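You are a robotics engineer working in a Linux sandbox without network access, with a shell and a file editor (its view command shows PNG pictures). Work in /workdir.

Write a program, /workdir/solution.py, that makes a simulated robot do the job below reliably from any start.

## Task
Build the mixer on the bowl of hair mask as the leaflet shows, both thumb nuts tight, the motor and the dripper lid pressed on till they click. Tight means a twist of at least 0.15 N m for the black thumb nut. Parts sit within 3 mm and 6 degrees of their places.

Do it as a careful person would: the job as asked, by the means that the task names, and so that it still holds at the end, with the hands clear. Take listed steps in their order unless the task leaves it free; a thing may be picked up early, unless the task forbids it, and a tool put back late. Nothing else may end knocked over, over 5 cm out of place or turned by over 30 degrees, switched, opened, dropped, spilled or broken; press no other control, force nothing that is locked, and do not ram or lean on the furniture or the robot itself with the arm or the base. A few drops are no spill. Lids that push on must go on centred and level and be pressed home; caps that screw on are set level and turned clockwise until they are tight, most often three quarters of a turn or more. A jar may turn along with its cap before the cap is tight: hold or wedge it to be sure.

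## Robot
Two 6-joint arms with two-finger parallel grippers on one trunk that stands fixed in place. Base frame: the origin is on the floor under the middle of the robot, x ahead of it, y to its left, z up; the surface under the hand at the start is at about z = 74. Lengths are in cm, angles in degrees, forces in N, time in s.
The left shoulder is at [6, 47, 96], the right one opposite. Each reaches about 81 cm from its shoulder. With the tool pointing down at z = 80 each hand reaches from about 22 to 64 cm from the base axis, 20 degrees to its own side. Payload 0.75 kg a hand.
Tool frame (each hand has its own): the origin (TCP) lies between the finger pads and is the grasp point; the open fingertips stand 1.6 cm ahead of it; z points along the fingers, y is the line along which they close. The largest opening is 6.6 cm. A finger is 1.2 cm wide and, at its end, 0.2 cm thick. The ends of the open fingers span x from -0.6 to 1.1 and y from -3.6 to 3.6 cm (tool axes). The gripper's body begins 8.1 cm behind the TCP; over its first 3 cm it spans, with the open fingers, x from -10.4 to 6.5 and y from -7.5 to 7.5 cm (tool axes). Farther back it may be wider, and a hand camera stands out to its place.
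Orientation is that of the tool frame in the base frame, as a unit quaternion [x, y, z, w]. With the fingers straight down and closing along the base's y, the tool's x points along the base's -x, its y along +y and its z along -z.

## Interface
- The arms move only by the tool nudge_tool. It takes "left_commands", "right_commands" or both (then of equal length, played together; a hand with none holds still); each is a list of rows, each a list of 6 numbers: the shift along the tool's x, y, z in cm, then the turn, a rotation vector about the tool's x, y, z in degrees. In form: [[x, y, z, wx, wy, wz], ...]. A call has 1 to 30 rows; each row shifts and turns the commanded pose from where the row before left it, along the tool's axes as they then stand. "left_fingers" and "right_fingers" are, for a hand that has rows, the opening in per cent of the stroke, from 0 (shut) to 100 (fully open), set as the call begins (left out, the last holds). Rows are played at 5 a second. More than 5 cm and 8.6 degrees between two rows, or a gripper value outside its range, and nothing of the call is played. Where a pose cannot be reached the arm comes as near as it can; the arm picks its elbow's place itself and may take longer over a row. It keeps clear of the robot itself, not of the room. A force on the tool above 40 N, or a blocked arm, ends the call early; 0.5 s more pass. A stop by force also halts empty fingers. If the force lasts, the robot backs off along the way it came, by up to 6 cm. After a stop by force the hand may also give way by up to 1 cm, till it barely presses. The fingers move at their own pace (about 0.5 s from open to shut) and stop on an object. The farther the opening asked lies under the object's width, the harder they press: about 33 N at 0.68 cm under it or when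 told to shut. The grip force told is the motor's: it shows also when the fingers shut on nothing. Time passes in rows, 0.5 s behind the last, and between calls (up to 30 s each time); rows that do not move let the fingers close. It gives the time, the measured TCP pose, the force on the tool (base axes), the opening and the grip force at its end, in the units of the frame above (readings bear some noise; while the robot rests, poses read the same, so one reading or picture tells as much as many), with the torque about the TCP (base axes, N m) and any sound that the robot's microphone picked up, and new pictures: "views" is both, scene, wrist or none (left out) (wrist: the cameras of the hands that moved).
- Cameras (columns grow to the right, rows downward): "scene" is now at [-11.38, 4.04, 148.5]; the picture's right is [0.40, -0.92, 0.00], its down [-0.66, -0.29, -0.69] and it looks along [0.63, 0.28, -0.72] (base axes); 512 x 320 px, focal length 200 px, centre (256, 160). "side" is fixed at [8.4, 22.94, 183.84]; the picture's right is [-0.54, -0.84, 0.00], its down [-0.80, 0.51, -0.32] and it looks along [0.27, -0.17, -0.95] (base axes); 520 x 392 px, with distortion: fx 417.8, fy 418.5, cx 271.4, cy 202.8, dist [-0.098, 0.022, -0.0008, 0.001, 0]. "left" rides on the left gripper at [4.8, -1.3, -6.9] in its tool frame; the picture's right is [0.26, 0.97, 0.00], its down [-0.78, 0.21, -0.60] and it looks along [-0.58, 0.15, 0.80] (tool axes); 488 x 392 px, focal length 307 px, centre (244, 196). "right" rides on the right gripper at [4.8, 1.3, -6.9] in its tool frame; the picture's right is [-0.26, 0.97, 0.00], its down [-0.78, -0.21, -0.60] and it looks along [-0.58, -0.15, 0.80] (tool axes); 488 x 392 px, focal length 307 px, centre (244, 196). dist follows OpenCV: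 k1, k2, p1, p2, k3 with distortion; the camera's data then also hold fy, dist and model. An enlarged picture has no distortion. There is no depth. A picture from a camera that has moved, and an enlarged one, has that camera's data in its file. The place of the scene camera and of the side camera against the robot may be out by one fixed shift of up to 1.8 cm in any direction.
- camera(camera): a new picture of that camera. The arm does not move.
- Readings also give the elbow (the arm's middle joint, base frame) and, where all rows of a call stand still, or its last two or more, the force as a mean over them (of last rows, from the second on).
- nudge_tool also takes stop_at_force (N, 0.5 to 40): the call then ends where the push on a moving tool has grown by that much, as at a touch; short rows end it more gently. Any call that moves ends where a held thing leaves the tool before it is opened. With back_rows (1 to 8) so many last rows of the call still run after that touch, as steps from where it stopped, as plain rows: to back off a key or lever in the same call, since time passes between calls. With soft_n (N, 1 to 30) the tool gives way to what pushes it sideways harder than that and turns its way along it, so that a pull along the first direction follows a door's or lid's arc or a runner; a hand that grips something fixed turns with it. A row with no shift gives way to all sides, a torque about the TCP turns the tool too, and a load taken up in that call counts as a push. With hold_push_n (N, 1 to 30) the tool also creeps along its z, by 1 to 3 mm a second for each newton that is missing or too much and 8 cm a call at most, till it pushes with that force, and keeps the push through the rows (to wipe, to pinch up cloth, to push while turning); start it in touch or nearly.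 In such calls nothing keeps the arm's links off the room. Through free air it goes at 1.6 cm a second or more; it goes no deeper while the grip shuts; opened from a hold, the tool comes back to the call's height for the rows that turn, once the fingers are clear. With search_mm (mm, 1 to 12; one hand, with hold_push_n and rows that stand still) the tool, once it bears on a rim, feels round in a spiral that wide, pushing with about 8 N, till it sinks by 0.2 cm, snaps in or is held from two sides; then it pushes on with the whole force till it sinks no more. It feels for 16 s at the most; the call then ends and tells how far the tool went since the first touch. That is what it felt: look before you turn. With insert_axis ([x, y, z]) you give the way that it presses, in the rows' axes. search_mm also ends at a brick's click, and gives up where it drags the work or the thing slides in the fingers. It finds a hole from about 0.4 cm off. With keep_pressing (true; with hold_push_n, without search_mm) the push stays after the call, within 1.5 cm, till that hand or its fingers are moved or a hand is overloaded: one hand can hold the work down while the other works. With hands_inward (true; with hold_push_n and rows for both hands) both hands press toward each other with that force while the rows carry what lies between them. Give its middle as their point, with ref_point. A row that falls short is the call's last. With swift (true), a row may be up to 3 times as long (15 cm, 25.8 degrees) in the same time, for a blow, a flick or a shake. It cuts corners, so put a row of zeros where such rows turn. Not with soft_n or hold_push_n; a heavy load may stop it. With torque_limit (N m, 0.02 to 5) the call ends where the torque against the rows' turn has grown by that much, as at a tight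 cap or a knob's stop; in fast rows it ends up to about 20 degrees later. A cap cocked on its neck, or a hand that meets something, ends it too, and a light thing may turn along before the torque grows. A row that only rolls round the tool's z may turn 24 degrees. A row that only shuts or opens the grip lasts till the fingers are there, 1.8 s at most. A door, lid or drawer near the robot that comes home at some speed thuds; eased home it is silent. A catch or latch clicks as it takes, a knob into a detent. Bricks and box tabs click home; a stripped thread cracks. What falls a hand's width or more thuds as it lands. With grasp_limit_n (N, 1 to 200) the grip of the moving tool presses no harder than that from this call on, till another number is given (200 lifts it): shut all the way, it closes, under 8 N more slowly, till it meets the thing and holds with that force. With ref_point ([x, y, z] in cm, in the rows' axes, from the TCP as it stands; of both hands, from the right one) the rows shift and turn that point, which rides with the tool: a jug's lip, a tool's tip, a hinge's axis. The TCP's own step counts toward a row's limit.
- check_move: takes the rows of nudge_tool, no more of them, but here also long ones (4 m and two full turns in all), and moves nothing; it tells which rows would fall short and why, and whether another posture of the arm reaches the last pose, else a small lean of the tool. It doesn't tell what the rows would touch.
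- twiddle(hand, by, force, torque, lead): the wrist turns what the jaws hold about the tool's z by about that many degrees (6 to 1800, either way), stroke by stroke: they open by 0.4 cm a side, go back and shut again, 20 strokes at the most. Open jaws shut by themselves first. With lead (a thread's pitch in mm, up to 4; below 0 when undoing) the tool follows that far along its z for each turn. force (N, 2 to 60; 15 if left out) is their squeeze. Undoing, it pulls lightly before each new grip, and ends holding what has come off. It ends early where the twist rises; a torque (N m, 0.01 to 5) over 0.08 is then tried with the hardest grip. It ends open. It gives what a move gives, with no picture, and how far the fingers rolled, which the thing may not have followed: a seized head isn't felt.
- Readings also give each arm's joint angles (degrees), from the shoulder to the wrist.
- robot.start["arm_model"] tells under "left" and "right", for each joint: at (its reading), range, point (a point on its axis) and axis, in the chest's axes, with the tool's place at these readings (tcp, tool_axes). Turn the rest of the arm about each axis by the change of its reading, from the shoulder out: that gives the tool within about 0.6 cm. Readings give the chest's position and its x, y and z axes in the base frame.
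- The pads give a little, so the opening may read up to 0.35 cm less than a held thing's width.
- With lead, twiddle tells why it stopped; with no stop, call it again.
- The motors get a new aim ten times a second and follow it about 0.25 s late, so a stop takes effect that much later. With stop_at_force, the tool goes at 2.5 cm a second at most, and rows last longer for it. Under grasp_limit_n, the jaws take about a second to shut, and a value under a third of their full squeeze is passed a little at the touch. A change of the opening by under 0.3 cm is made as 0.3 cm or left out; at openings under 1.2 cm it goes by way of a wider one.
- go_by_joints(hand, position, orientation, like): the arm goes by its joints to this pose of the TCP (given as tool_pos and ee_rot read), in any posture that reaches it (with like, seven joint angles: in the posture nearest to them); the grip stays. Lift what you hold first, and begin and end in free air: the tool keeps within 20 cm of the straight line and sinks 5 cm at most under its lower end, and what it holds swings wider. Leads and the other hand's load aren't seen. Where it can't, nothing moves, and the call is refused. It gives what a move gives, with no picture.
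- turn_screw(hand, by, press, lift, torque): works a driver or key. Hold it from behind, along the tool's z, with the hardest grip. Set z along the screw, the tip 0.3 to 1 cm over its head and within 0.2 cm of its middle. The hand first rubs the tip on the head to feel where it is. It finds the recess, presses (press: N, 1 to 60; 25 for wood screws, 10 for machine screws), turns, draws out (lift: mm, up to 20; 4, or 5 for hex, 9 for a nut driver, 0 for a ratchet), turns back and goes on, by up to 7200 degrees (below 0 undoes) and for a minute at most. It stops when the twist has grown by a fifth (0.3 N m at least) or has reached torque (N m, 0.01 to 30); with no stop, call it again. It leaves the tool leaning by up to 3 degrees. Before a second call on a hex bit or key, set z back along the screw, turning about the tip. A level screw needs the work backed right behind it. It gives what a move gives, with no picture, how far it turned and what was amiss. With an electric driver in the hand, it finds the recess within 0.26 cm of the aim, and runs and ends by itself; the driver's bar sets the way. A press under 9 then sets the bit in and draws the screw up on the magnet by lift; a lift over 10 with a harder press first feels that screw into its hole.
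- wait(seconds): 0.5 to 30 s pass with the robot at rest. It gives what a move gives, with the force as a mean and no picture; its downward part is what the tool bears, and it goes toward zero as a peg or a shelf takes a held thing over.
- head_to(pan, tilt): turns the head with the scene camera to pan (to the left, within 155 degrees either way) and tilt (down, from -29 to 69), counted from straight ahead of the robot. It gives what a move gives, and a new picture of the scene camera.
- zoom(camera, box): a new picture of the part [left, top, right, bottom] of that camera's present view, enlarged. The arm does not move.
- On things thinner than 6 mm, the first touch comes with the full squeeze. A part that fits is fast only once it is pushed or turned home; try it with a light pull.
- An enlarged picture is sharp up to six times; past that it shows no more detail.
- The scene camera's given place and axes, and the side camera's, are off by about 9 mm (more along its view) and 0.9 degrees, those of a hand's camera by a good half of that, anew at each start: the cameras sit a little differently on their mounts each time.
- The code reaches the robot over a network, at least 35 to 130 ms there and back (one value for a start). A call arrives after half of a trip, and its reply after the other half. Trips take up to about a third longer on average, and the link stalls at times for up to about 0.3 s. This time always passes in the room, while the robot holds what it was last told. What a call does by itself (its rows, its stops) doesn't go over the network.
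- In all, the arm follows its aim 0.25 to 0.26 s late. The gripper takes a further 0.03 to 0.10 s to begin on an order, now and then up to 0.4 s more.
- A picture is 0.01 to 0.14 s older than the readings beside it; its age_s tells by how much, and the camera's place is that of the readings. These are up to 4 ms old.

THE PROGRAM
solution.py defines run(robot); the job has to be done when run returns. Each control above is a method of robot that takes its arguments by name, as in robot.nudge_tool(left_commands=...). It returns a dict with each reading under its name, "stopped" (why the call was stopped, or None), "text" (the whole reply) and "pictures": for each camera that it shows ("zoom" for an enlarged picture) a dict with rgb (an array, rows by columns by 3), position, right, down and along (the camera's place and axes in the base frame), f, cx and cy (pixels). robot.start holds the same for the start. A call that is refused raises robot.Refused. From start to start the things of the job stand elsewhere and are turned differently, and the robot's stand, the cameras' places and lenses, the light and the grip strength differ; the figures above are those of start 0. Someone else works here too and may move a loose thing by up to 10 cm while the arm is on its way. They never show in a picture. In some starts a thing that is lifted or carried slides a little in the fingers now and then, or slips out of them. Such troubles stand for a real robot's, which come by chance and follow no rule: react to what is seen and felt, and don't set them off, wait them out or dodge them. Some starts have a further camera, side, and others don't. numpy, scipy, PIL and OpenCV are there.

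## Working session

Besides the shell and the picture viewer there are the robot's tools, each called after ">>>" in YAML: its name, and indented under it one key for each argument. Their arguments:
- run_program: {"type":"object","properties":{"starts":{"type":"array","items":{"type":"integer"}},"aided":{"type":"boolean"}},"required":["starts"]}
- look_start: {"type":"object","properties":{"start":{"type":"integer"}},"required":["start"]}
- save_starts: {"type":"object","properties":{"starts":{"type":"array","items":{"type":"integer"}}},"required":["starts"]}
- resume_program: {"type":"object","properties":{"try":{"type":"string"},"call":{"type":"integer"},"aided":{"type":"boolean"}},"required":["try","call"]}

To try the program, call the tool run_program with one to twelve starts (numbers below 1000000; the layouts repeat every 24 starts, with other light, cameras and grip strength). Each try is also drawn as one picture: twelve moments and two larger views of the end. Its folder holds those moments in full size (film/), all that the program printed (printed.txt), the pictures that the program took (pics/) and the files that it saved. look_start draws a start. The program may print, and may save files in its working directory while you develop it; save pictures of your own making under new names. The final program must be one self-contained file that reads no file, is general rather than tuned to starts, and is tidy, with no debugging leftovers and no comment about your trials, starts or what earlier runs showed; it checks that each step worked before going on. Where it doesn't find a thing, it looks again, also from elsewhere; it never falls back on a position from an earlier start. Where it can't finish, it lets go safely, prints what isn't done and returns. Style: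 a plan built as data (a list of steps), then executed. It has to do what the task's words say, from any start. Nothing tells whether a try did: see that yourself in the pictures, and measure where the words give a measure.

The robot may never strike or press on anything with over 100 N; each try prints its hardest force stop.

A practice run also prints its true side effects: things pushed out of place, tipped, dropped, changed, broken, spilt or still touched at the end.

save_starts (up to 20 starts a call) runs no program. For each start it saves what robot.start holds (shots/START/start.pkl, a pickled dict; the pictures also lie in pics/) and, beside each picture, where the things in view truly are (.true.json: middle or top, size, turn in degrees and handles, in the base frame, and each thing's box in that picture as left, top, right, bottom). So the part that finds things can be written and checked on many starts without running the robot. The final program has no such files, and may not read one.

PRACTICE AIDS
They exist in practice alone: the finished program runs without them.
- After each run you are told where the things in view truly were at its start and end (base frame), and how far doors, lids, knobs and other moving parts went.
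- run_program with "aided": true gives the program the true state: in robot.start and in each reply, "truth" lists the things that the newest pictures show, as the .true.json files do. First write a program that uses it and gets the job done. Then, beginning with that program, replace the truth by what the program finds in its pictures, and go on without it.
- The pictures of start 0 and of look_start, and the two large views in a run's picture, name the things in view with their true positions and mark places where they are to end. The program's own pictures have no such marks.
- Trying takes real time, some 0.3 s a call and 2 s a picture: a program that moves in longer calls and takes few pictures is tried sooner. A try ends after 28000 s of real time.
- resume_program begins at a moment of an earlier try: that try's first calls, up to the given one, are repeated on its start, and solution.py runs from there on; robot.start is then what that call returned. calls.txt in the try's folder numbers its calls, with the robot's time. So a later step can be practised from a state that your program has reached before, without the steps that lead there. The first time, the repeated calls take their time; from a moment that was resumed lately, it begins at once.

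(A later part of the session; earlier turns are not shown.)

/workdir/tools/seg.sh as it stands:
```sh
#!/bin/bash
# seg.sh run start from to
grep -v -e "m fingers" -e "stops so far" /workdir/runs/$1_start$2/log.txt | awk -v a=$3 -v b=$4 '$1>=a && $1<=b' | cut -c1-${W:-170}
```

```bash
cd /workdir && cat src/a_base.py src/f_arm.py
```

```text
"""Builds the mixer on the bowl of hair mask.

Every part has a simple solid model. Its edges are fitted to the pictures, and one Kalman filter joins these
measurements with the errors of the arms and the cameras. The job is the list PLAN at the end of this file:
each step checks its own outcome, and after a mishap the hands get clear, look again and take the step anew.
"""

from collections import Counter
from contextlib import contextmanager, suppress
from dataclasses import dataclass, field
from functools import cache
from itertools import product

import cv2
import numpy as np
from scipy.spatial import ConvexHull, cKDTree
from scipy.spatial.transform import Rotation

cv2.setNumThreads(1)


class Mishap(Exception):
    """A step went wrong in a way that another try may mend."""


class Lost(Mishap):
    """A thing is not where it was thought to be."""

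    def __init__(self, thing):
        super().__init__(f"the {thing.kind.name} is not where it was thought to be")
        self.thing = thing


TROUBLES = (Mishap, ValueError, LookupError)   # a picture that shows nothing useful can also upset the arithmetic


# ---------------------------------------------------------------- frames (cm, degrees)

UP = np.array([0.0, 0.0, 1.0])
TABLE_Z = 74.0
BOARD_Z = 74.8


def turn(axis, degrees):
    """Rotation about x, y or z (0, 1, 2) as a 4 x 4 frame; an array of angles gives a stack."""
    angle = np.radians(degrees)
    frame = np.zeros(np.shape(angle) + (4, 4))
    i, j = (axis + 1) % 3, (axis + 2) % 3
    frame[..., axis, axis] = frame[..., 3, 3] = 1
    frame[..., i, i] = frame[..., j, j] = np.cos(angle)
    frame[..., j, i] = np.sin(angle)
    frame[..., i, j] = -np.sin(angle)
    return frame


def shift(x=0.0, y=0.0, z=0.0):
    frame = np.eye(4)
    frame[:3, 3] = x, y, z
    return frame


def make_frame(rotation, position):
    frame = np.eye(4)
    frame[:3, :3], frame[:3, 3] = rotation, position
    return frame


def inverse(frame):
    return np.linalg.inv(frame)


def carry(frame, points):
    return np.asarray(points, float) @ frame[:3, :3].T + frame[:3, 3]


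def unit(vectors):
    return vectors / np.maximum(np.linalg.norm(vectors, axis=-1, keepdims=True), 1e-12)


def length(vector):
    return float(np.linalg.norm(vector))


def cross(a, b):
    return a[..., [1, 2, 0]] * b[..., [2, 0, 1]] - a[..., [2, 0, 1]] * b[..., [1, 2, 0]]


def rotation_of(vector):
    return cv2.Rodrigues(np.radians(np.asarray(vector, float)))[0]


def vector_of(rotation):
    return Rotation.from_matrix(rotation).as_rotvec(degrees=True)


def turn_between(a, b):
    """The shortest rotation vector that takes direction a to direction b."""
    axis = cross(unit(a), unit(b))
    return unit(axis) * np.degrees(np.arctan2(length(axis), unit(a) @ unit(b)))


def nudged(frame, step, pivot=None):
    """The frame shifted by step[:3] and turned by step[3:] about a pivot, all in outer axes."""
    pivot = frame[:3, 3] if pivot is None else pivot
    rotation = rotation_of(step[3:])
    return make_frame(rotation @ frame[:3, :3], rotation @ (frame[:3, 3] - pivot) + pivot + step[:3])


def difference(frame, other, point=(0, 0, 0)):
    """Shift of a body point and turn that lead from other to frame."""
    return np.r_[carry(frame, point) - carry(other, point), vector_of(frame[:3, :3] @ other[:3, :3].T)]


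def tilt_of(frame):
    return float(np.degrees(np.arccos(np.clip(frame[2, 2], -1, 1))))


def yaw_of(frame):
    return float(np.degrees(np.arctan2(frame[1, 0] - frame[0, 1], frame[0, 0] + frame[1, 1])))


def wrap(degrees, period=360.0):
    return (degrees + period / 2) % period - period / 2


def cheapest(costs):
    return np.unravel_index(np.argmin(costs), np.shape(costs))


def ring(radius, count, phase=0.0):
    angles = np.radians(phase + np.arange(count) * 360 / count)
    return radius * np.c_[np.cos(angles), np.sin(angles)]


# ---------------------------------------------------------------- an arm

LOWEST = np.array([-100.0, -60.0, 20.0, -168.0, 12.0, -168.0])
HIGHEST = np.array([150.0, 69.6, 150.0, 168.0, 123.0, 168.0])
FRICTION = np.array([0.135, 0.2, 0.15, 0.15, 0.16, 0.135])   # degrees by which each joint trails its aim
BINDING = np.array([0, 0.53, 0.53, 0, 0, 0])                 # and so much more for each degree that it sags
SAG = np.array([[0, 0.0097, 0, 0, 0, 0],                     # degrees to the centimetre of lever: of the elbow,
                [0, 0.0097, 0.0075, 0, 0, 0],                # the wrist
                [0, 0.0097, 0.0075, 0.044, 0.02, 0]])        # and the hand
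STIFFNESS = np.array([43.0, 265.0, 227.0, 10.4, 37.0, 10.4])   # N m to the radian
FLANGE = shift(20) @ turn(1, 90)
UPPER_ARM = np.hypot(6, 30)
REACH = 58.0   # from the shoulder to the wrist, with the elbow not quite straight
STILL = [0.0] * 6


def linkage(mirror, joints):
    """Frames of the six joints and of the tool, for one posture or a stack of them."""
    q = np.moveaxis(joints, -1, 0)
    waist = shift(6, -47 * mirror, 96) @ turn(2, mirror * q[0])
    shoulder = waist @ turn(1, q[1])
    elbow = shoulder @ shift(6, 0, 30) @ turn(1, q[2] - 90)
    forearm = elbow @ shift(30) @ turn(0, mirror * q[3])
    wrist = forearm @ turn(1, q[4])
    roll = wrist @ turn(0, mirror * q[5])
    return waist, shoulder, elbow, forearm, wrist, roll, roll @ FLANGE


def postures(mirror, tools):
    """Joint angles that give the tool frames. Where a frame is too far, the elbow comes out straight."""
    x, y, z = np.moveaxis(tools[..., :3, 3] - 20 * tools[..., :3, 2] - (6, -47 * mirror, 96), -1, 0)
    heading, span = np.degrees(np.arctan2(y, x)), np.sqrt(x * x + y * y + z * z)
    lift = np.degrees(np.arccos(np.clip((UPPER_ARM ** 2 + span ** 2 - 900) / (2 * UPPER_ARM * span), -1, 1)))
    fold = np.degrees(np.arccos(np.clip((UPPER_ARM ** 2 + 900 - span ** 2) / (60 * UPPER_ARM), -1, 1)))
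    kink = np.degrees(np.arctan2(6, 30))
    shoulder, elbow = np.degrees(np.arctan2(np.hypot(x, y), z)) - lift - kink, 180 - fold + kink
    rest = turn(1, 90 - shoulder - elbow) @ turn(2, -heading) @ tools @ turn(1, -90)
    forearm, roll = np.arctan2(rest[..., 1, 0], -rest[..., 2, 0]), np.arctan2(rest[..., 0, 1], rest[..., 0, 2])
    wrist = np.arccos(np.clip(rest[..., 0, 0], -1, 1))
    return np.stack([mirror * heading, shoulder, elbow, *np.degrees([mirror * forearm, wrist, mirror * roll])], -1)


def strain(joints):
    """How awkward each posture is; infinite beyond the joints' ranges or with the wrist at the trunk."""
    waist, shoulder, elbow = np.radians(np.moveaxis(joints[..., :3], -1, 0))
    wrist_x = 6 + np.cos(waist) * (6 * np.cos(shoulder) + 30 * np.sin(shoulder) + 30 * np.sin(shoulder + elbow))
    room = np.minimum(joints - LOWEST, HIGHEST - joints) / (20, 10, 25, 25, 22, 25)
    room = np.concatenate([room, (wrist_x[..., None] - 22.5) / 5], -1)
    cost = 2 * (np.maximum(1 - room, 0) ** 2).sum(-1) + (joints[..., 3] / 120) ** 2 + (joints[..., 5] / 400) ** 2
    return np.where(room.min(-1) > 0, cost, np.inf)


def overhang(joints):
    """How far the hand stands out to the side of the forearm, from 0 to 1. The more it does, the less true the readings are."""
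    return abs(np.sin(np.radians(joints[3])) * np.sin(np.radians(joints[4]))) ** 3


def camera_frame(picture):
    u, _, v = np.linalg.svd(np.array([picture["right"], picture["down"], picture["along"]], float).T)
    return make_frame(u @ v, picture["position"])


class Arm(Node):
    """An arm as the node of its true tool frame: its six unknowns are the errors of its joints' readings."""

    def __init__(self, robot, belief, side):
        self.robot, self.side, self.mirror = robot, side, 1 if side == "right" else -1
        self.belief, self.slot, self.errors = belief, belief.enrol(self), np.zeros(6)
        belief.reset(self, np.diag([1.0, 1.2, 1.2, 2.5, 2.0, 3.0]) ** 2)
        self.foot = shift(6, -47 * self.mirror, 96)
        self.parent = Node(belief, None, self.foot, doubt(0.2, 0.2))
        self.note(robot.start)
        self.aim, self.droop, self.load = self.joints.copy(), np.zeros(6), None
        self.adrift, self.heard, self.mate = True, "", None
        self.lens = inverse(linkage(self.mirror, self.joints)[-1]) @ camera_frame(robot.start["pictures"][side])
        self.camera = Node(belief, self, self.lens, doubt(0.4, 0.45))

    # where it is

    def note(self, reply):
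        tool = make_frame(Rotation.from_quat(reply[self.side + "_ee_rot"]).as_matrix(), reply[self.side + "_tool_pos"])
        self.joints, self.gap = postures(self.mirror, tool), float(reply[self.side + "_finger_gap"])
        self.reply = reply

    def note_picture(self, picture):
        self.joints = postures(self.mirror, camera_frame(picture) @ inverse(self.lens))

    def correct(self, change):
        self.errors = self.errors + change

    def links(self, joints):
        stand = self.parent.local @ inverse(self.foot)
        return [stand @ frame for frame in linkage(self.mirror, joints + self.errors)]

    def tool_at(self, joints):
        return self.links(joints)[-1]

    def solve(self, tools):
        return postures(self.mirror, self.foot @ inverse(self.parent.local) @ tools) - self.errors

    @property
    def frame(self):
        return self.tool_at(self.joints)

    @property
    def body(self):
        return hand_shape(round(self.gap, 1)), self.frame

    def hinges(self, joints):
        """The axes of the joints, and a point on each."""
        links = np.array(self.links(joints)[:6])
        sense = np.where([1, 0, 0, 1, 0, 1], self.mirror, 1)
        return links[np.arange(6), :3, [2, 1, 1, 0, 1, 0]] * sense[:, None], links[:, :3, 3]

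    def own_motion(self, pivot):
        axes, points = self.hinges(self.joints)
        return np.vstack([np.radians(cross(axes, pivot - points)).T, axes.T])

    def limb_balls(self, joints):
        """Balls along the upper arm and the forearm."""
        _, shoulder, elbow, wrist = (frame[..., None, :3, 3] for frame in self.links(joints)[:4])
        share = np.linspace(0, 1, 7)[:, None]
        middles = np.concatenate([shoulder + share * (elbow - shoulder), elbow + share * (wrist - elbow)], -2)
        return np.concatenate([middles, np.full(middles.shape[:-1] + (1,), 4.5)], -1)

    def raised(self, joints, height):
        """The posture with the tool so much higher, drawn in as far as the reach asks."""
        tool = shift(z=height) @ self.tool_at(joints)
        wrist = carry(tool, (0, 0, -20)) - self.foot[:3, 3]
        spare = np.sqrt(max(REACH ** 2 - wrist[2] ** 2, 1)) / length(wrist[:2])
        return self.solve(shift(*wrist[:2] * min(spare - 1, 0)) @ tool) if height else joints

    # how it moves

    def call(self, control, **arguments):
        reply = getattr(self.robot, control)(**arguments)
        self.heard += "".join(line for line in reply["text"].splitlines() if line.startswith("heard"))
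        self.note(reply)
        self.mate.note(reply)
        return reply

    def lead(self, joints, way=0.0):
        """The aim that brings the arm to rest in a posture, against its weight and the friction of joints that turn some way."""
        axes, points = self.hinges(joints)
        masses = np.array([points[2], points[4], carry(self.tool_at(joints), (0, 0, -10))])
        sag = (SAG * cross(axes, masses[:, None] - points)[..., 2]).sum(0)
        return joints + self.droop + sag + way * (FRICTION + BINDING * np.abs(sag))

    def rows(self, aims, pace):
        """Rows that lead the commanded pose through the aims, joint by joint in step."""
        corners = np.vstack([self.aim, aims])
        fine = np.vstack([np.linspace(a, b, 20, endpoint=False) for a, b in zip(corners, corners[1:])] + [corners[-1]])
        tools = linkage(self.mirror, fine)[-1]
        steps = inverse(tools[:-1]) @ tools[1:]
        effort = np.maximum.reduce([np.linalg.norm(steps[:, :3, 3], axis=1) / 3.5,
                                    np.linalg.norm(vector_of(steps[:, :3, :3]), axis=1) / 6.5,
                                    np.abs(np.diff(fine, axis=0)).max(1) / 12]) / pace
        done = np.r_[0, np.cumsum(effort + 1e-9)]
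        share = np.linspace(0, 1, int(np.ceil(1.25 * done[-1])) + 1)[1:]
        marks = (share - 0.25 * np.sin(2 * np.pi * share) / (2 * np.pi)) * done[-1]
        stops = np.array([np.interp(marks, done, column) for column in fine.T]).T
        tools = linkage(self.mirror, np.vstack([self.aim, stops]))[-1]
        steps = inverse(tools[:-1]) @ tools[1:]
        return np.c_[steps[:, :3, 3], vector_of(steps[:, :3, :3])].tolist()

    def play(self, rows, gap=None, **options):
        """Sends rows. Returns why they were cut short, if they were."""
        if gap is not None:
            options[self.side + "_fingers"] = float(np.clip(100 * gap / STROKE, 0, 100))
        for first in range(0, len(rows), 30):
            self.call("nudge_tool", **{self.side + "_commands": rows[first:first + 30]}, **options)
            if self.reply["stopped"]:
                return self.reply["stopped"]
        return None

    def send(self, aims, pace=1.0, rest=0, **options):
        stopped = self.play(self.rows(aims, pace) + [STILL] * rest, **options)
        self.aim = self.joints if stopped else np.array(aims[-1])
        self.adrift = self.adrift or bool(stopped)
        return stopped

    def follow(self, path, pace=1.0, rest=1, free=True, **options):
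        """Goes through postures, with each joint's aim set ahead. In free air it learns what droop is left."""
        start = at = self.joints
        aims, way = [np.clip(self.aim, self.lead(at, -1.0), self.lead(at, 1.0))], np.zeros(6)
        for joints in path:
            moving = np.abs(joints - at) > 0.04
            way = np.where(moving, np.sign(joints - at), way)
            if len(aims) == 1:
                aims.append(np.where(moving, self.lead(at, 0.8 * way), aims[0]))
            aims.append(np.where(moving, self.lead(joints, way), aims[-1]))
            at = np.where(moving, joints, at)
        stopped = self.send(aims[1:], pace, rest, **options)
        if not stopped and np.abs(at - self.joints).max() > 8:
            self.adrift, stopped = True, "fell short"
        if free and not stopped:
            miss = np.clip(at - self.joints, -0.6, 0.6)
            self.droop += np.where(np.abs(self.joints - start) > 0.1, 0.3, 0.25) * np.abs(way) * miss
        return stopped

    def line(self, goal):
        """Postures along the straight way from where the tool is to a goal frame."""
        start = self.frame
        way = difference(goal, start)
        count = int(max(length(way[:3]), length(way[3:]) / 5)) + 1
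        return self.solve(np.array([nudged(start, way * k / count) for k in range(1, count + 1)]))

    def glide(self, goal, pace=0.5, **options):
        return self.follow(self.line(goal), pace, **options)

    def settle(self, goal, point=(0, 0, 0), within=0.05, tries=3):
        """Corrects the pose until a point of the tool is over its place."""
        droop = self.droop.copy()
        for attempt in range(tries):
            miss = difference(goal, self.frame, point)
            if length(miss[:2]) < within and abs(miss[2]) < 3 * within and length(miss[3:]) < 16 * within:
                break
            self.glide(goal)
            if length(difference(goal, self.frame, point)[:3]) > (1.2 if attempt else 2.0):
                self.droop = droop
                self.relax()
                raise Mishap(f"the {self.side} hand is held up")

    def press(self, goal, way, force, point):
        """Aims at a goal, and so far beyond it that a blocked tool pushes along way with the force (N)."""
        joints = self.solve(goal)
        onward = self.solve(shift(*way) @ goal) - joints
        torque = np.degrees(self.own_motion(carry(self.frame, point))[:3].T) @ way * force / 100
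        aim = self.lead(joints, np.sign(onward) * (np.abs(onward) > 0.1)) + np.degrees(torque / STIFFNESS)
        return self.send([aim], 0.25, 1)

    def roll(self, degrees, step=24.0, **options):
        """Turns the hand about its own axis, clockwise for positive degrees."""
        count = int(np.ceil(abs(degrees) / step))
        stopped = self.play([[0, 0, 0, 0, 0, degrees / count]] * count, **options)
        self.aim = self.joints if stopped else self.aim + np.r_[0, 0, 0, 0, 0, self.mirror * degrees]
        self.adrift = self.adrift or bool(stopped)
        return stopped

    @property
    def rolled(self):
        return self.mirror * self.joints[5]

    def relax(self):
        return self.send([self.lead(self.joints)], 0.5)

    def anchor(self):
        """After a stop the commanded pose is not known exactly: sets it anew. For free air only."""
        if self.adrift:
            tool = linkage(self.mirror, self.joints)[-1]
            self.aim, self.adrift = self.joints, False
            with suppress(self.robot.Refused):
                self.call("go_by_joints", hand=self.side, like=np.insert(self.joints, 2, 0).tolist(),
                          position=tool[:3, 3].tolist(), orientation=Rotation.from_matrix(tool[:3, :3]).as_quat().tolist())

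    @property
    def push(self):
        """The upward force on the tool."""
        return self.reply[self.side + "_force"][2]

    @property
    def twist(self):
        """The torque against a clockwise turn of a hand that points down."""
        return self.reply[self.side + "_ft_torque"][2]

    def fingers(self, gap, **options):
        return self.play([STILL] * 3, gap, **options)
```

```bash
cd /workdir && ls runs/055_start101/ && ls runs/055_start101/pics | awk -F_ '$1>=575 && $1<=620' | grep png | tr '\n' ' ' && sed -n 575,600p runs/055_start101/calls.txt | cut -c1-260; cat tools/mont.py; cat harness.py
```

```text
calls.txt
ck
film
film.png
log.txt
m
pics
printed.txt
solution.py
582_zoom.png 583_zoom.png 585_zoom.png 588_zoom.png 589_zoom.png 591_zoom.png 593_zoom.png 599_zoom.png 601_zoom.png 607_zoom.png 608_zoom.png 610_zoom.png 614_zoom.png 575 1025.5 s nudge_tool
576 1027.4 s nudge_tool
577 1027.6 s zoom
578 1032.0 s nudge_tool
579 1034.1 s nudge_tool
580 1035.1 s nudge_tool
581 1035.1 s zoom
582 1035.3 s zoom
583 1038.1 s nudge_tool
584 1039.5 s nudge_tool
585 1039.5 s zoom
586 1039.8 s zoom
587 1042.2 s nudge_tool
588 1043.3 s nudge_tool
589 1045.3 s nudge_tool
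590 1052.0 s nudge_tool
591 1056.7 s nudge_tool
592 1059.9 s nudge_tool
593 1061.0 s nudge_tool
594 1062.2 s nudge_tool
595 1062.3 s zoom
596 1062.4 s zoom
597 1064.0 s nudge_tool
598 1065.0 s nudge_tool
599 1066.0 s nudge_tool
600 1067.8 s nudge_tool
import sys
from PIL import Image, ImageDraw
def mont(files,out,cols=2,scale=1.0):
    flip=scale<0; scale=abs(scale)
    ims=[Image.open(f).convert('RGB') for f in files]
    ims=[i.resize((int(i.width*scale),int(i.height*scale)),Image.LANCZOS).rotate(180*flip) for i in ims]
    w=max(i.width for i in ims);h=max(i.height for i in ims)
    rows=(len(ims)+cols-1)//cols
    M=Image.new('RGB',(w*cols,h*rows))
    for k,i in enumerate(ims):
        ImageDraw.Draw(i).text((3,3),'/'.join(files[k].split('/')[-2:]),fill=(255,0,255))
        M.paste(i,((k%cols)*w,(k//cols)*h))
    M.save(out)
if __name__=='__main__':
    mont(sys.argv[4:],sys.argv[1],int(sys.argv[2]),float(sys.argv[3]))
"""Development wrappers: logging, overlays, checkpoints."""
import sys,os,time,pickle,io,json,glob
sys.path.insert(0,'/workdir')
import core
from core import *
np.set_printoptions(precision=2,suppress=True,linewidth=200)
KINDS={k.name:k for k in vars(core).values() if isinstance(k,Kind)}
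TRUE={'mixer bowl':BOWL,'bowl lid':LID,'wire beater':BEATER,'grey bush':BUSH,'orange gear':ORANGE,'blue gear':BLUE,'gear cover':COVER,'black thumb nut':NUT,'cordless motor':MOTOR,'oil dripper':DRIPPER,'dripper lid':CAP,'red drip pin':PIN}
class S: n=0; robot=None; out=None; truth=[]; pic=0; save="runs" in os.getcwd(); t0=time.time()
def log(*a):
    if S.out is None: S.out=open('log.txt','w')
    print("%4d"%S.n,*a,file=S.out,flush=True)
S.seen={}
import traceback
core.print=lambda *a: (log('MISHAP',*a),print(*a),isinstance(sys.exc_info()[1],(ValueError,LookupError)) and (log(traceback.format_exc()),print(traceback.format_exc())))
S.nuts=None
def watch(truth):
    lid=[t for t in truth if t['name']=='bowl lid']; nuts=[t for t in truth if t['name']=='black thumb nut' and 87.4<t['centre'][2]<87.75]
    if lid and nuts:
        now=[round(float(wrap(t['yaw']-lid[0]['yaw']))) for t in nuts]
        if S.nuts is None or len(now)!=len(S.nuts) or max(abs(wrap(a-b)) for a,b in zip(now,S.nuts))>1.5: log('    nuts on lid',now); S.nuts=now
    for t in truth:
        if t['name'] in ('cordless motor','mixer bowl','oil dripper','dripper lid','red drip pin','gear cover','bowl lid','blue gear'):
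            o=S.seen.get(t['name'])
            if o is None or length(np.subtract(o['centre'],t['centre']))>0.25 or abs(wrap(o['yaw']-t['yaw']))>4:
                if o is not None and o['centre'][2]<79 and t['centre'][2]<79: log('  moved',t['name'],o['centre'],o['yaw'],'->',t['centre'],t['yaw'])
                S.seen[t['name']]=t
class Spy:
    def __init__(s,robot): s.r=robot; s.start=robot.start; s.Refused=robot.Refused; S.robot=s
    def __getattr__(s,name):
        def f(**k):
            S.n+=1
            try: r=getattr(s.r,name)(**k)
            except s.Refused as e: log('REFUSED',name,str(e)[:200]); raise
            if r.get('truth'): S.truth=r['truth']+(S.truth if k.get('camera')=='scene' and name=='zoom' else []); watch(r['truth'])
            extra=[l for l in r['text'].split('\n') if l and not l.startswith(('left_','right_','left joints','right joints','time_s','chest','head pan','zoom','scene','picture','stops so far','taken'))]
            if r['stopped'] or (extra and name not in('zoom',)): log('   !',name,r['stopped'] or '',[e[:220] for e in extra if e!=r['stopped']])
            return r
        return f
def overlay(view,shape,frames,name):
    out=[view.outline(shape,T,500)[1] for T in frames]; px=np.vstack(out)
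    if not len(px): return
    lo,hi=np.maximum(px.min(0)-25,0).astype(int),np.minimum(px.max(0)+25,view.size).astype(int)
    k=400/max(hi-lo); im=cv2.resize(view.rgb[lo[1]:hi[1],lo[0]:hi[0]],None,fx=k,fy=k,interpolation=cv2.INTER_CUBIC)
    im=(255*(im/255.)**0.75).astype(np.uint8)
    for P,c in zip(out,[(255,0,255),(0,255,255)]):
        for p in P[::1 if c[0] else 3]:
            x,y=(p-lo+0.5)*k-0.5; cv2.circle(im,(int(x*8),int(y*8)),7,c,-1,cv2.LINE_AA,3)
    os.makedirs('m',exist_ok=True); cv2.imwrite('m/%04d_%s.jpg'%(S.n,name.replace(' ','')),im[::-1,::-1,::-1])
def true_of(thing):
    c=[t for t in S.truth if TRUE.get(t['name']) is thing.kind]
    return min(c,key=lambda t:length(thing.centre-t['centre'])) if c else None
def wrap_(owner,name,after=None,before=None):
    old=getattr(owner,name)
    def new(*a,**k):
        if before: before(*a,**k)
        r=old(*a,**k)
        if after: after(r,*a,**k)
        return r
    setattr(owner,name,new)
def on_match(fit,bench,view,kind,frame,unsure):
    d=difference(fit.frame,frame,kind.shape.centre)
    S.last='%s score %.2f seen %d step %s chi %.0f'%(kind.name,fit.score,fit.seen,d,d@np.linalg.solve(unsure,d))
    if kind.name=='fingers': log('  m',S.last)
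    elif S.save: overlay(view,kind.shape,[fit.frame,frame],kind.name)
def on_measure(r,bench,camera,view,thing,*a):
    if r is None: return
    t=true_of(thing)
    log('  m' if r else '  m FAIL',getattr(camera.parent,'side','head')[0],S.last,*(['true',thing.centre-t['centre'],'tilt %.1f/%d'%(tilt_of(thing.frame),t['tilt'])] if t else []))
wrap_(Bench,'match',on_match); wrap_(Bench,'measure',on_measure)
wrap_(Bench,'route',lambda r,b,arm,goal,gap=None: log(' travel',arm.side,goal.round(),'short %.1f'%r[1]))
wrap_(Arm,'settle',lambda r,arm,goal,point=(0,0,0),*a,**k: log('  settle',difference(arm.frame,goal,point)))
wrap_(Arm,'fingers',lambda r,arm,gap,**k: log('  fingers',arm.side,gap,'->',arm.gap,arm.reply[arm.side+'_grip_force']))
wrap_(core.Descent,'sink',lambda r,d,h: log('  sink to %.2f at %.2f'%(h,d.height),'aside',d.aside,'off',difference(d.arm.frame,d.tool(d.height),d.thing.local[:3,3]),'F',d.arm.reply[d.arm.side+'_force'],'gap',d.arm.gap))
def pitch(hold): return round(float(np.degrees(np.arctan2(-hold[0,2],-hold[2,2]))))
wrap_(core,'pick',before=lambda b,arm,thing,hold,width,lift: log('PICK',arm.side,thing.kind.name,'pitch',pitch(hold),'w',width,'at',thing.centre))
wrap_(core,'stage',before=lambda b,arm,frame: log('STAGE',arm.side,frame[:3,3]))
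wrap_(core,'hand_over',before=lambda b,arm,o: log('PASS',arm.side,[pitch(h) for h,w in o]))
wrap_(core.Descent,'line_up',before=lambda d: log('FIT',d.arm.side,d.step.name,'pitch',pitch(d.arm.load.local)))
wrap_(core,'put_down',before=lambda b,arm: log('PUT DOWN',arm.side))
wrap_(core,'follow_bowl',lambda r,b,v: log('FOLLOW BOWL',r,b.bowl.centre,'%.0f'%yaw_of(b.bowl.frame)))
wrap_(core,'search',before=lambda b,t: log('SEARCH',t.kind.name))
wrap_(core,'check_seat',lambda r,b,arm,t,*a: log('SEAT',t.kind.name,np.array(seat_error(t,t.parent.frame@t.seat))))
def on_look_for(r,b,camera,things,found):
    for thing in things:
        t=true_of(thing); sc=np.array([s.score for s in found if s.kind is thing.kind][:3])
        if thing.missing and len(things)>1 and camera is not b.head and not (sc>0.2).any(): continue
        log('  spot',thing.kind.name,*(['MISSING'] if thing.missing else [thing.centre,'tilt %d'%tilt_of(thing.frame)]+(['true',thing.centre-t['centre'],t['tilt']] if t else [])),sc)
wrap_(core,'look_for',on_look_for)
wrap_(core,'identify',lambda r,b,arm,t: log('IDENT',t.kind.name,t.centre,'tilt %d'%tilt_of(t.frame),*(['true',t.centre-true_of(t)['centre'],true_of(t)['tilt']] if true_of(t) else [])))
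def yaws(): return [(t['name'],t['yaw']) for t in S.truth if t['name'] in('mixer bowl','bowl lid')]
wrap_(core,'lid_askew',lambda r,b,*a: log('ASKEW %.1f bowl %.1f lid %.1f'%(r,yaw_of(b.bowl.frame),yaw_of(b.fitted['lid'].frame)),yaws()))
wrap_(core,'hook_nearer',before=lambda b,t: log('HOOK',t.kind.name,t.centre))
wrap_(core,'slide_way',lambda r,*a: log('SLIDE',r[:3,3]))
wrap_(core,'fetch_nearer',before=lambda b,t: log('FETCH NEARER',t.kind.name))
wrap_(core,'seat_error',lambda r,t,seat: log('  nut off',np.array(r)) if t.kind is NUT and t.parent in t.belief.nodes[:6] and r[1]<1 else 0)
def hook(step):
    act=step.action
    def action(b,s):
        log('STEP',s.name); act(b,s); b.done.add(s.name); checkpoint(b,s.name)
    step.action=action
for _s in PLAN: hook(_s)
def resume(robot,path,upto=None):
    robot=Spy(robot); b=restore('/workdir/runs/'+path+'.pkl'); log('undone',execute(b,PLAN[:upto])); return b
os.makedirs('m',exist_ok=True) if S.save else 0
class P(pickle.Pickler):
    def persistent_id(s,o):
        if isinstance(o,Kind): return o.name
        if isinstance(o,Spy): return 'robot'
class U(pickle.Unpickler):
    def persistent_load(s,i): return S.robot if i=='robot' else KINDS[i]
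def checkpoint(bench,tag):
    os.makedirs('ck',exist_ok=True)
    for a in bench.arms: a.reply={k:v for k,v in a.reply.items() if k!='pictures'}
    with open('ck/%s.pkl'%tag,'wb') as f: P(f).dump((bench,S.n))
    log('CHECKPOINT',tag,'call',S.n,'real %.0f cpu %.0f'%(time.time()-S.t0,time.process_time()),'robot',bench.left.reply['time_s'])
def restore(path):
    bench,S.n=U(open(path,'rb')).load(); vars(bench).setdefault('dragged','nut' in path.split('/')[-1])
    for a in bench.arms: a.droop=a.droop*(int(path.split('runs/')[1][:3])>44)
    return bench
def true_things(start):
    T={}
    for f in glob.glob('/workdir/shots/%d/pics/*.true.json'%start):
        for t in json.load(open(f))['things']: T[(t['name'],tuple(t['centre']))]=t
    return list(T.values())
def _before_follow(arm,path,*a,**k): S.f0=(arm.joints.copy(),arm.aim.copy(),arm.droop.copy())
def _after_follow(r,arm,path,pace=1.0,rest=1,free=True,**k):
    with open('servo.jsonl','a') as f: f.write(json.dumps(dict(n=S.n,side=arm.side,q0=S.f0[0].tolist(),a0=S.f0[1].tolist(),droop=S.f0[2].tolist(),path=np.array(path).tolist(),aim=arm.aim.tolist(),q=arm.joints.tolist(),free=free,pace=pace,rest=rest,load=arm.load.kind.name if arm.load else None,t=arm.reply['time_s'],stop=bool(r)))+'\n')
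def rejoin(b,run,n):
    """Arms' state as it was after call n of a run."""
    S.n=n
    for a in b.arms: a.note(S.robot.start)
    for l in open('/workdir/runs/%s/servo.jsonl'%run):
        d=json.loads(l)
        if d['n']<=n:
            a=b.left if d['side']=='left' else b.right; a.aim=np.array(d['aim']); a.droop=np.array(d['droop'])
def tr(*names): return [(t['name'][-5:],t['centre'],t['yaw'],t['tilt']) for t in S.truth if t['name'] in names and t['centre'][2]>78]
wrap_(Arm,'roll',lambda r,arm,d,*a,**k: log('  roll %.0f at %.0f T %.2f F %.0f'%(d,arm.rolled,arm.twist,arm.push),*tr('bowl lid','black thumb nut')) if d>0 else 0)
wrap_(Arm,'press',lambda r,arm,goal,way,force,*a,**k: log('  press',force,'F',arm.reply[arm.side+'_force'],'at',difference(arm.frame,goal)))
_t=core.tighten
def _tighten(arm):
    old=arm.play
    def play(*a,**k): r=old(*a,**k); log('   tighten at %.0f T %.2f F %.0f'%(arm.rolled,arm.twist,arm.push),*tr('bowl lid')); return r
    arm.play=play
    try: return _t(arm)
    finally: del arm.play
core.tighten=_tighten
def _nm(r,ways,arm):
    if r[0]!='fit' and abs(pitch(ways.thing.local))<ways.step.slant:
        sp=turn(2,np.arange(0,360,360 if ways.thing.kind.keyed else 5)); h=(ways.thing.local@sp)[None]
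        j=arm.solve(ways.base.frame@ways.step.seats[0]@inverse(h[0])); k=strain(j).argmin()
        log('  NOFIT cost %.1f'%ways.seat_costs(arm,h,np.array([arm.width])).min(),'slant %.1f'%np.degrees(np.arccos(-h[0,0,2,2])),'q',j[k].round(),'strain %.1f'%strain(j[k]),h[0,0,:3,3])
wrap_(Ways,'next_move',_nm)
wrap_(core,'put_away',before=lambda b,arm: log('PUT AWAY',arm.side))
```

```bash
cd /workdir && ls runs/055_start101/m | grep -e ^058 -e ^059 | tr '\n' ' '; tools/seg.sh 055 101 592 620 | head -60; python3 tools/mont.py v/a.png 4 0.8 runs/055_start101/m/058[1256]*.jpg runs/055_start101/m/059[56]*.jpg
```

```text
0581_thumbnut.jpg 0582_bluegear.jpg 0582_cover.jpg 0582_lid.jpg 0585_thumbnut.jpg 0586_bluegear.jpg 0586_cover.jpg 0586_lid.jpg 0595_thumbnut.jpg 0596_bluegear.jpg 0596_cover.jpg 0596_lid.jpg 0596_thumbnut.jpg  592 FIT left thumb nut 2 pitch -2
 594   settle [-0.06 -0.04  0.03 -0.09 -0.15  0.21]
 595   m l thumb nut score 0.46 seen 217 step [-0.03  0.03 -0.02  1.23  0.31  0.11] chi 2 true [ 0.37 -0.44  0.09] tilt 0.7/1
 596   m FAIL l cover score 0.05 seen 163 step [ 0.    0.03 -0.04 -0.05  0.11 -1.29] chi 5 true [  2.01 -13.97   2.75] tilt 0.6/39
 596   m FAIL l blue gear score 0.02 seen 94 step [-0.03 -0.06  0.06  0.01 -0.01 -0.37] chi 2 true [  5.39 -15.33   2.33] tilt 1.0/39
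 599   settle [-0.02  0.03  0.04  0.14 -0.03  0.12]
 600   nut off [0.08 0.7  0.22]
 600   nut off [0.08 0.7  0.22]
 600   nut off [0.08 0.7  0.22]
 600   sink to 0.62 at 0.70 aside [0. 0.] off [ 0.05 -0.07  0.   -0.16 -0.15 -0.02] F [0.8, 0.0, 4.2] gap 1.8
 601   m l thumb nut score 0.44 seen 217 step [-0.01  0.02 -0.02  0.4  -0.11  0.09] chi 0 true [ 0.4  -0.37  0.05] tilt 0.7/0
 602   m FAIL l cover score 0.07 seen 132 step [ 0.12 -0.02  0.17 -0.02  0.1   0.65] chi 7 true [  2.01 -13.97   2.75] tilt 0.6/39
 602   m FAIL l blue gear score 0.04 seen 89 step [ 0.04 -0.02 -0.12  0.04  0.02  0.34] chi 2 true [  5.39 -15.33   2.33] tilt 1.0/39
 602   nut off [0.07 0.7  0.35]
 603   press 7 F [-6.2, 1.9, 1.5] at [-0.39  0.07 -0.83  0.61  1.08 -0.22]
 604   roll 310 at 156 T 0.04 F 2 ('l lid', [43.8, 35.6, 81.3], 143.0, 39) ('b nut', [39.7, 40.3, 81.6], -19.0, 39) ('b nut', [45.2, 26.9, 87.2], 123.0, 4)
 605    ! nudge_tool  ['heard: thud']
 607   fingers left 3.4 -> 3.39 0.2
 609   m FAIL l lid score 0.25 seen 156 step [-0.2  -0.2  -0.65  0.42 -0.75  0.46] chi 42 true [ -0.53 -13.27   3.44] tilt 0.6/39
 609   m FAIL l lid score 0.24 seen 157 step [-0.17 -0.23 -0.55  0.79 -1.24  0.07] chi 27 true [ -0.53 -13.27   3.44] tilt 0.6/39
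 609   m l lid score 0.52 seen 144 step [-0.46 -0.24 -1.07  0.44  0.03 18.73] chi 32 true [ -0.82 -13.4    2.7 ] tilt 0.3/39
 609   m FAIL l cover score 0.02 seen 260 step [ 0.04  0.01  0.11  0.02  0.06 -0.91] chi 3 true [  1.94 -13.6    2.02] tilt 0.8/39
 610   m FAIL l thumb nut score 0.04 seen 146 step [ 0.15  0.21  0.15 -1.88  1.92 -0.06] chi 4 true [-0.49  0.68 11.38] tilt 0.3/0
 610   m FAIL l thumb nut score 0.16 seen 209 step [ 0.34 -1.12 -0.9  -1.05  3.27 -1.79] chi 19 true [-0.49  0.68 11.38] tilt 0.3/0
 610   m FAIL l thumb nut score 0.16 seen 209 step [ 0.34 -1.12 -0.9  -1.05  3.27 -1.79] chi 19 true [-0.49  0.68 11.38] tilt 0.3/0
 610   m FAIL l thumb nut score 0.16 seen 209 step [ 0.34 -1.12 -0.9  -1.05  3.27 -1.79] chi 19 true [-0.49  0.68 11.38] tilt 0.3/0
 610  travel left [  36.   13.   94.  -17.   70. -142.] short -0.5
 612   m FAIL l thumb nut score 0.07 seen 201 step [ 0.01  0.02 -0.15  0.62 -1.84 -0.13] chi 1 true [-0.49  0.68 11.38] tilt 0.3/0
 612   m FAIL l thumb nut score 0.07 seen 201 step [ 0.02  0.02 -0.14  0.76 -2.16 -0.13] chi 1 true [-0.49  0.68 11.38] tilt 0.3/0
 612   m FAIL l thumb nut score 0.07 seen 201 step [ 0.02  0.02 -0.14  0.76 -2.16 -0.13] chi 1 true [-0.49  0.68 11.38] tilt 0.3/0
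 612   m FAIL l thumb nut score 0.07 seen 201 step [ 0.02  0.02 -0.14  0.76 -2.16 -0.13] chi 1 true [-0.49  0.68 11.38] tilt 0.3/0
 612   m FAIL l lid score 0.26 seen 112 step [-0.11 -0.05 -0.32 -0.67 -0.05  0.33] chi 9 true [ -0.82 -13.4    2.7 ] tilt 0.3/39
 612   m FAIL l cover score 0.07 seen 94 step [ 0.04 -0.13 -0.19 -0.01 -0.06 -1.87] chi 7 true [  1.94 -13.6    2.02] tilt 0.8/39
 612  travel left [  16.   11.   98.   14.   66. -142.] short -0.5
 614   m FAIL l thumb nut score 0.14 seen 240 step [ 0.09  0.17  0.52 -2.99  2.38  0.06] chi 5 true [-0.49  0.68 11.38] tilt 0.3/0
 614   m FAIL l thumb nut score 0.16 seen 246 step [ 0.3  -0.93 -0.08  1.58  2.73 -1.42] chi 8 true [-0.49  0.68 11.38] tilt 0.3/0
 614   m FAIL l thumb nut score 0.16 seen 246 step [ 0.3  -0.93 -0.08  1.58  2.73 -1.42] chi 8 true [-0.49  0.68 11.38] tilt 0.3/0
 614   m FAIL l thumb nut score 0.16 seen 246 step [ 0.3  -0.93 -0.08  1.58  2.73 -1.42] chi 8 true [-0.49  0.68 11.38] tilt 0.3/0
 614   m l lid score 0.36 seen 180 step [-0.12 -0.26 -0.37 -0.25  0.23 -0.32] chi 7 true [ -0.87 -13.49   2.56] tilt 0.2/39
 614   m FAIL l cover score 0.03 seen 254 step [ 0.07  0.15  0.27  0.06 -0.11 -0.11] chi 7 true [  1.89 -13.69   1.88] tilt 0.9/39
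 614   m FAIL l blue gear score 0.06 seen 107 step [ 0.13  0.43  0.6   0.04 -0.03 -0.42] chi 12 true [  5.83 -14.57   1.43] tilt 0.8/39
 614   m FAIL l thumb nut score 0.01 seen 125 step [-0.31 -0.64 -0.54  0.09 -0.05 -0.55] chi 4 true [ -2.85 -10.15  10.69] tilt 0.6/0
 614  travel left [ 37.  -4. 122. -29.  39. -97.] short -0.5
 616   m FAIL l thumb nut score 0.10 seen 206 step [ 0.16 -0.12 -0.78 -2.59 -2.96 -0.39] chi 8 true [-0.49  0.6  11.22] tilt 0.2/0
 616   m FAIL l thumb nut score 0.15 seen 210 step [-0.12 -0.89  0.38  0.43  0.19 -0.5 ] chi 8 true [-0.49  0.6  11.22] tilt 0.2/0
 616   m FAIL l thumb nut score 0.15 seen 210 step [-0.12 -0.89  0.38  0.43  0.19 -0.5 ] chi 8 true [-0.49  0.6  11.22] tilt 0.2/0
 616   m FAIL l thumb nut score 0.15 seen 210 step [-0.12 -0.89  0.38  0.43  0.19 -0.5 ] chi 8 true [-0.49  0.6  11.22] tilt 0.2/0
 616   m l lid score 0.39 seen 78 step [ 0.12 -0.15 -0.27  0.03  0.17 -0.02] chi 7 true [ -0.79 -13.51   2.55] tilt 0.1/39
 616   m FAIL l cover score 0.01 seen 216 step [ 0.01 -0.03 -0.04  0.05  0.02 -0.46] chi 1 true [  1.98 -13.71   1.86] tilt 1.1/39
 616   m FAIL l blue gear score 0.02 seen 96 step [-0.1   0.32  0.66 -0.05  0.1   0.1 ] chi 17 true [  5.91 -14.59   1.41] tilt 0.8/39
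 616  travel left [  54.   19.  100.  -47.   74. -140.] short -0.4
 618   m FAIL l thumb nut score 0.07 seen 261 step [ 0.1  -0.06 -0.2  -4.21  0.47 -0.2 ] chi 5 true [-0.4   0.58 11.21] tilt 0.1/0
 618   m FAIL l thumb nut score 0.07 seen 261 step [ 0.12 -0.09 -0.16 -4.2   0.07 -0.36] chi 4 true [-0.4   0.58 11.21] tilt 0.1/0
 618   m FAIL l thumb nut score 0.07 seen 261 step [ 0.12 -0.09 -0.16 -4.2   0.07 -0.36] chi 4 true [-0.4   0.58 11.21] tilt 0.1/0
 618   m FAIL l thumb nut score 0.07 seen 261 step [ 0.12 -0.09 -0.16 -4.2   0.07 -0.36] chi 4 true [-0.4   0.58 11.21] tilt 0.1/0
 618   m FAIL l cover score 0.10 seen 83 step [-0.31 -0.13 -0.24 -0.37 -0.12  0.43] chi 12 true [  1.98 -13.71   1.86] tilt 1.1/39
 618 MISHAP thumb nut 2: the thumb nut is not where it was thought to be
 618  travel left [-20. -15. 100.   0.  85. -90.] short -0.4
```

View /workdir/v/a.png

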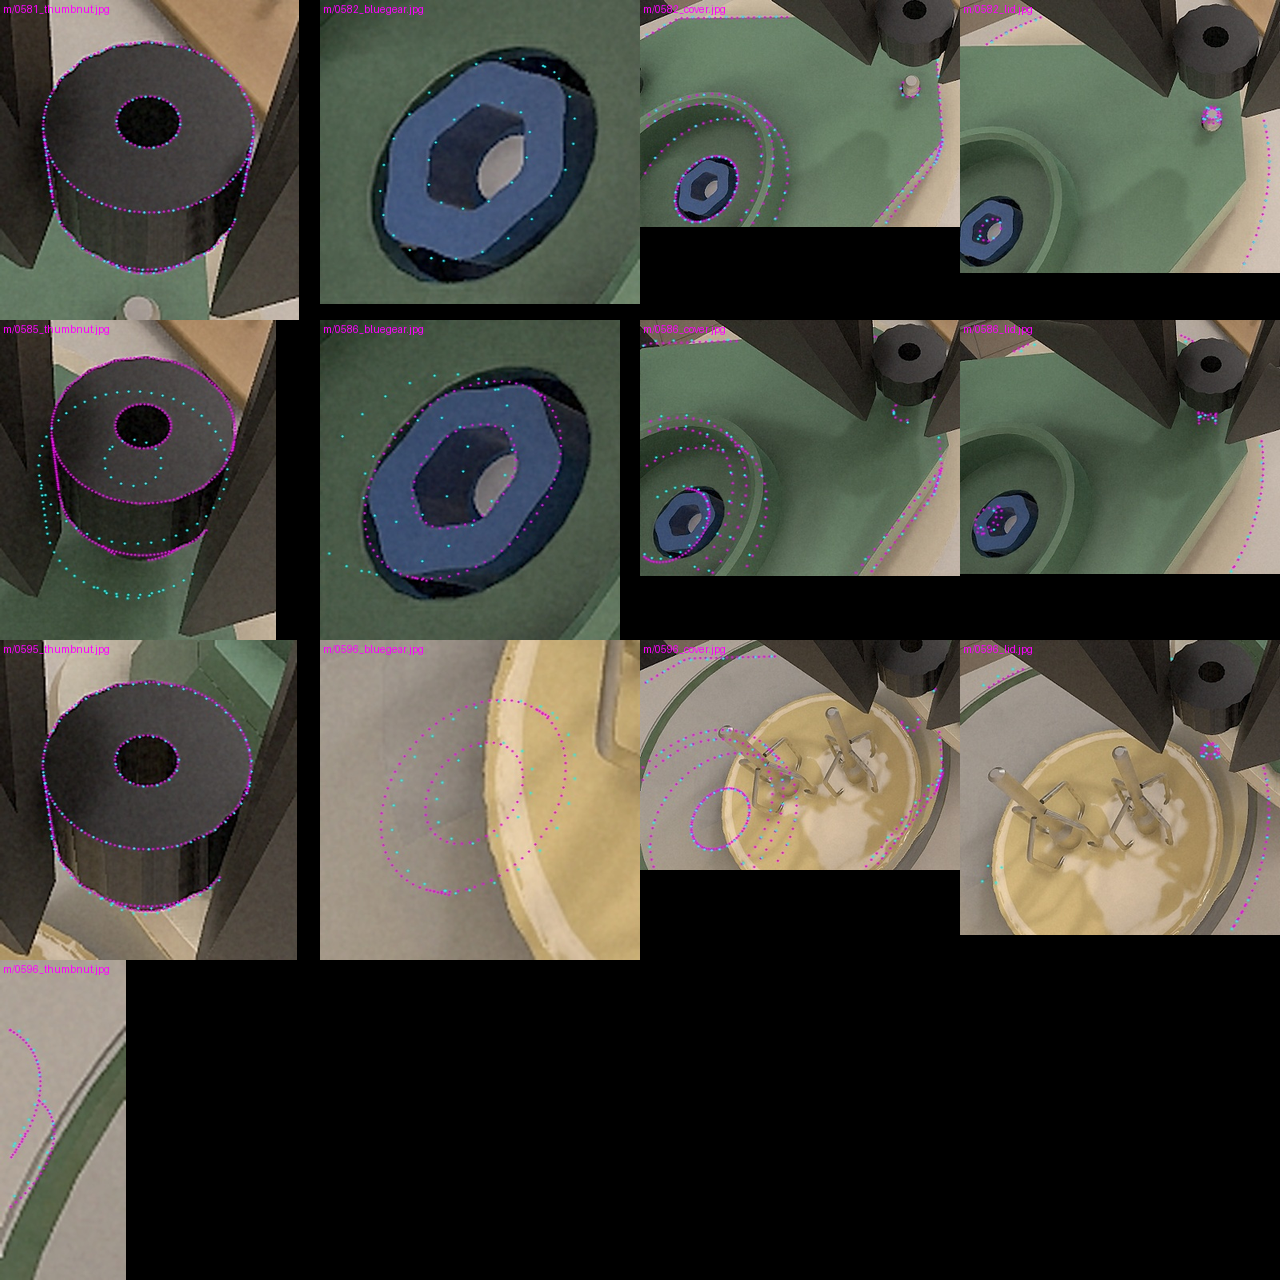

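```bash
cd /workdir && tools/seg.sh 055 106 632 660 | grep -v "nut off" | head -50; for r in 046 047 048 049 050 051 052 053 054 055; do grep -H "nut has missed" runs/${r}_start*/log.txt 2>/dev/null | cut -c1-120; done
```

```text
 632   m l thumb nut score 0.53 seen 210 step [ 0.    0.    0.    0.2   0.07 -0.03] chi 0 true [ 0.15 -0.29  0.05] tilt 1.1/1
 633   m l lid score 0.50 seen 30 step [ 0.01 -0.03 -0.   -0.04  0.01 -0.12] chi 0 true [ 0.09 -0.2   0.08] tilt 0.9/0
 633   m l cover score 0.68 seen 65 step [ 0.04  0.03 -0.05  0.15 -0.07  0.02] chi 2 true [ 0.15 -0.24  0.01] tilt 0.2/0
 637   settle [-0.03  0.02 -0.18  0.13  0.14  0.05]
 638   sink to 0.62 at 0.83 aside [0. 0.] off [ 0.12 -0.1  -0.   -0.09 -0.26  0.05] F [3.8, -2.1, 9.4] gap 2.05
 639   m l thumb nut score 0.52 seen 208 step [ 0.01  0.02 -0.01  0.65 -0.35 -0.04] chi 1 true [ 0.17 -0.24  0.05] tilt 1.7/1
 640   m l lid score 0.57 seen 19 step [-0.   -0.04  0.   -0.06 -0.01 -0.01] chi 1 true [ 0.1  -0.24  0.08] tilt 0.9/0
 640   m l cover score 0.72 seen 36 step [ 0.05  0.07 -0.07  0.06  0.05  0.37] chi 5 true [ 0.17 -0.23  0.01] tilt 0.3/0
 641 MISHAP thumb nut 2: the thumb nut has missed its place
 642   fingers left 0 -> 2.05 32.8
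 643 STEP thumb nut 2
 643  travel left [ 34.  24.  84.  -2.  72. -78.] short -0.2
 646 FIT left thumb nut 2 pitch 0
 648   settle [ 0.02 -0.05  0.09 -0.15 -0.09 -0.04]
 649   m l thumb nut score 0.52 seen 208 step [ 0.01  0.    0.02  0.22 -0.4  -0.  ] chi 1 true [ 0.15 -0.27  0.02] tilt 1.0/0
 650   m l lid score 0.46 seen 24 step [-0.06 -0.01  0.04 -0.05 -0.   -0.09] chi 1 true [ 0.08 -0.2   0.08] tilt 0.8/0
 650   m l cover score 0.67 seen 67 step [ 0.02  0.   -0.06  0.06 -0.15 -0.16] chi 1 true [ 0.13 -0.24  0.01] tilt 0.2/0
 654   settle [ 0.    0.    0.05  0.14 -0.06 -0.12]
 655   sink to 0.62 at 0.82 aside [0. 0.] off [ 0.04 -0.06 -0.   -0.27 -0.1  -0.2 ] F [-0.4, -1.0, 8.7] gap 2.05
 656   m l thumb nut score 0.54 seen 211 step [-0.01 -0.02  0.   -0.59  0.46  0.05] chi 1 true [ 0.13 -0.26  0.04] tilt 0.2/0
 657   m l lid score 0.57 seen 18 step [-0.   -0.05  0.01 -0.07 -0.   -0.01] chi 1 true [ 0.08 -0.25  0.08] tilt 0.9/0
 657   m l cover score 0.70 seen 33 step [ 0.05  0.06 -0.07  0.11  0.09  0.21] chi 4 true [ 0.15 -0.25  0.01] tilt 0.3/0
 658   press 7 F [3.0, -2.3, 13.8] at [-0.1   0.   -0.2  -0.15  0.3   0.07]
 659   roll 311 at 155 T 0.00 F 11 ('l lid', [49.4, 19.4, 84.7], -21.0, 0) ('b nut', [54.6, 17.8, 87.6], -26.0, 0) ('b nut', [44.4, 21.7, 88.1], -153.0, 0)
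runs/048_start72/log.txt: 464 MISHAP thumb nut 1: the thumb nut has missed its place
runs/053_start40/log.txt: 615 MISHAP thumb nut 2: the thumb nut has missed its place
runs/053_start49/log.txt: 488 MISHAP thumb nut 1: the thumb nut has missed its place
runs/053_start49/log.txt: 529 MISHAP thumb nut 1: the thumb nut has missed its place
runs/053_start49/log.txt: 698 MISHAP thumb nut 2: the thumb nut has missed its place
runs/053_start82/log.txt: 629 MISHAP thumb nut 2: the thumb nut has missed its place
runs/053_start84/log.txt: 504 MISHAP thumb nut 1: the thumb nut has missed its place
runs/053_start84/log.txt: 523 MISHAP thumb nut 1: the thumb nut has missed its place
runs/055_start101/log.txt: 587 MISHAP thumb nut 2: the thumb nut has missed its place
runs/055_start106/log.txt: 641 MISHAP thumb nut 2: the thumb nut has missed its place
```

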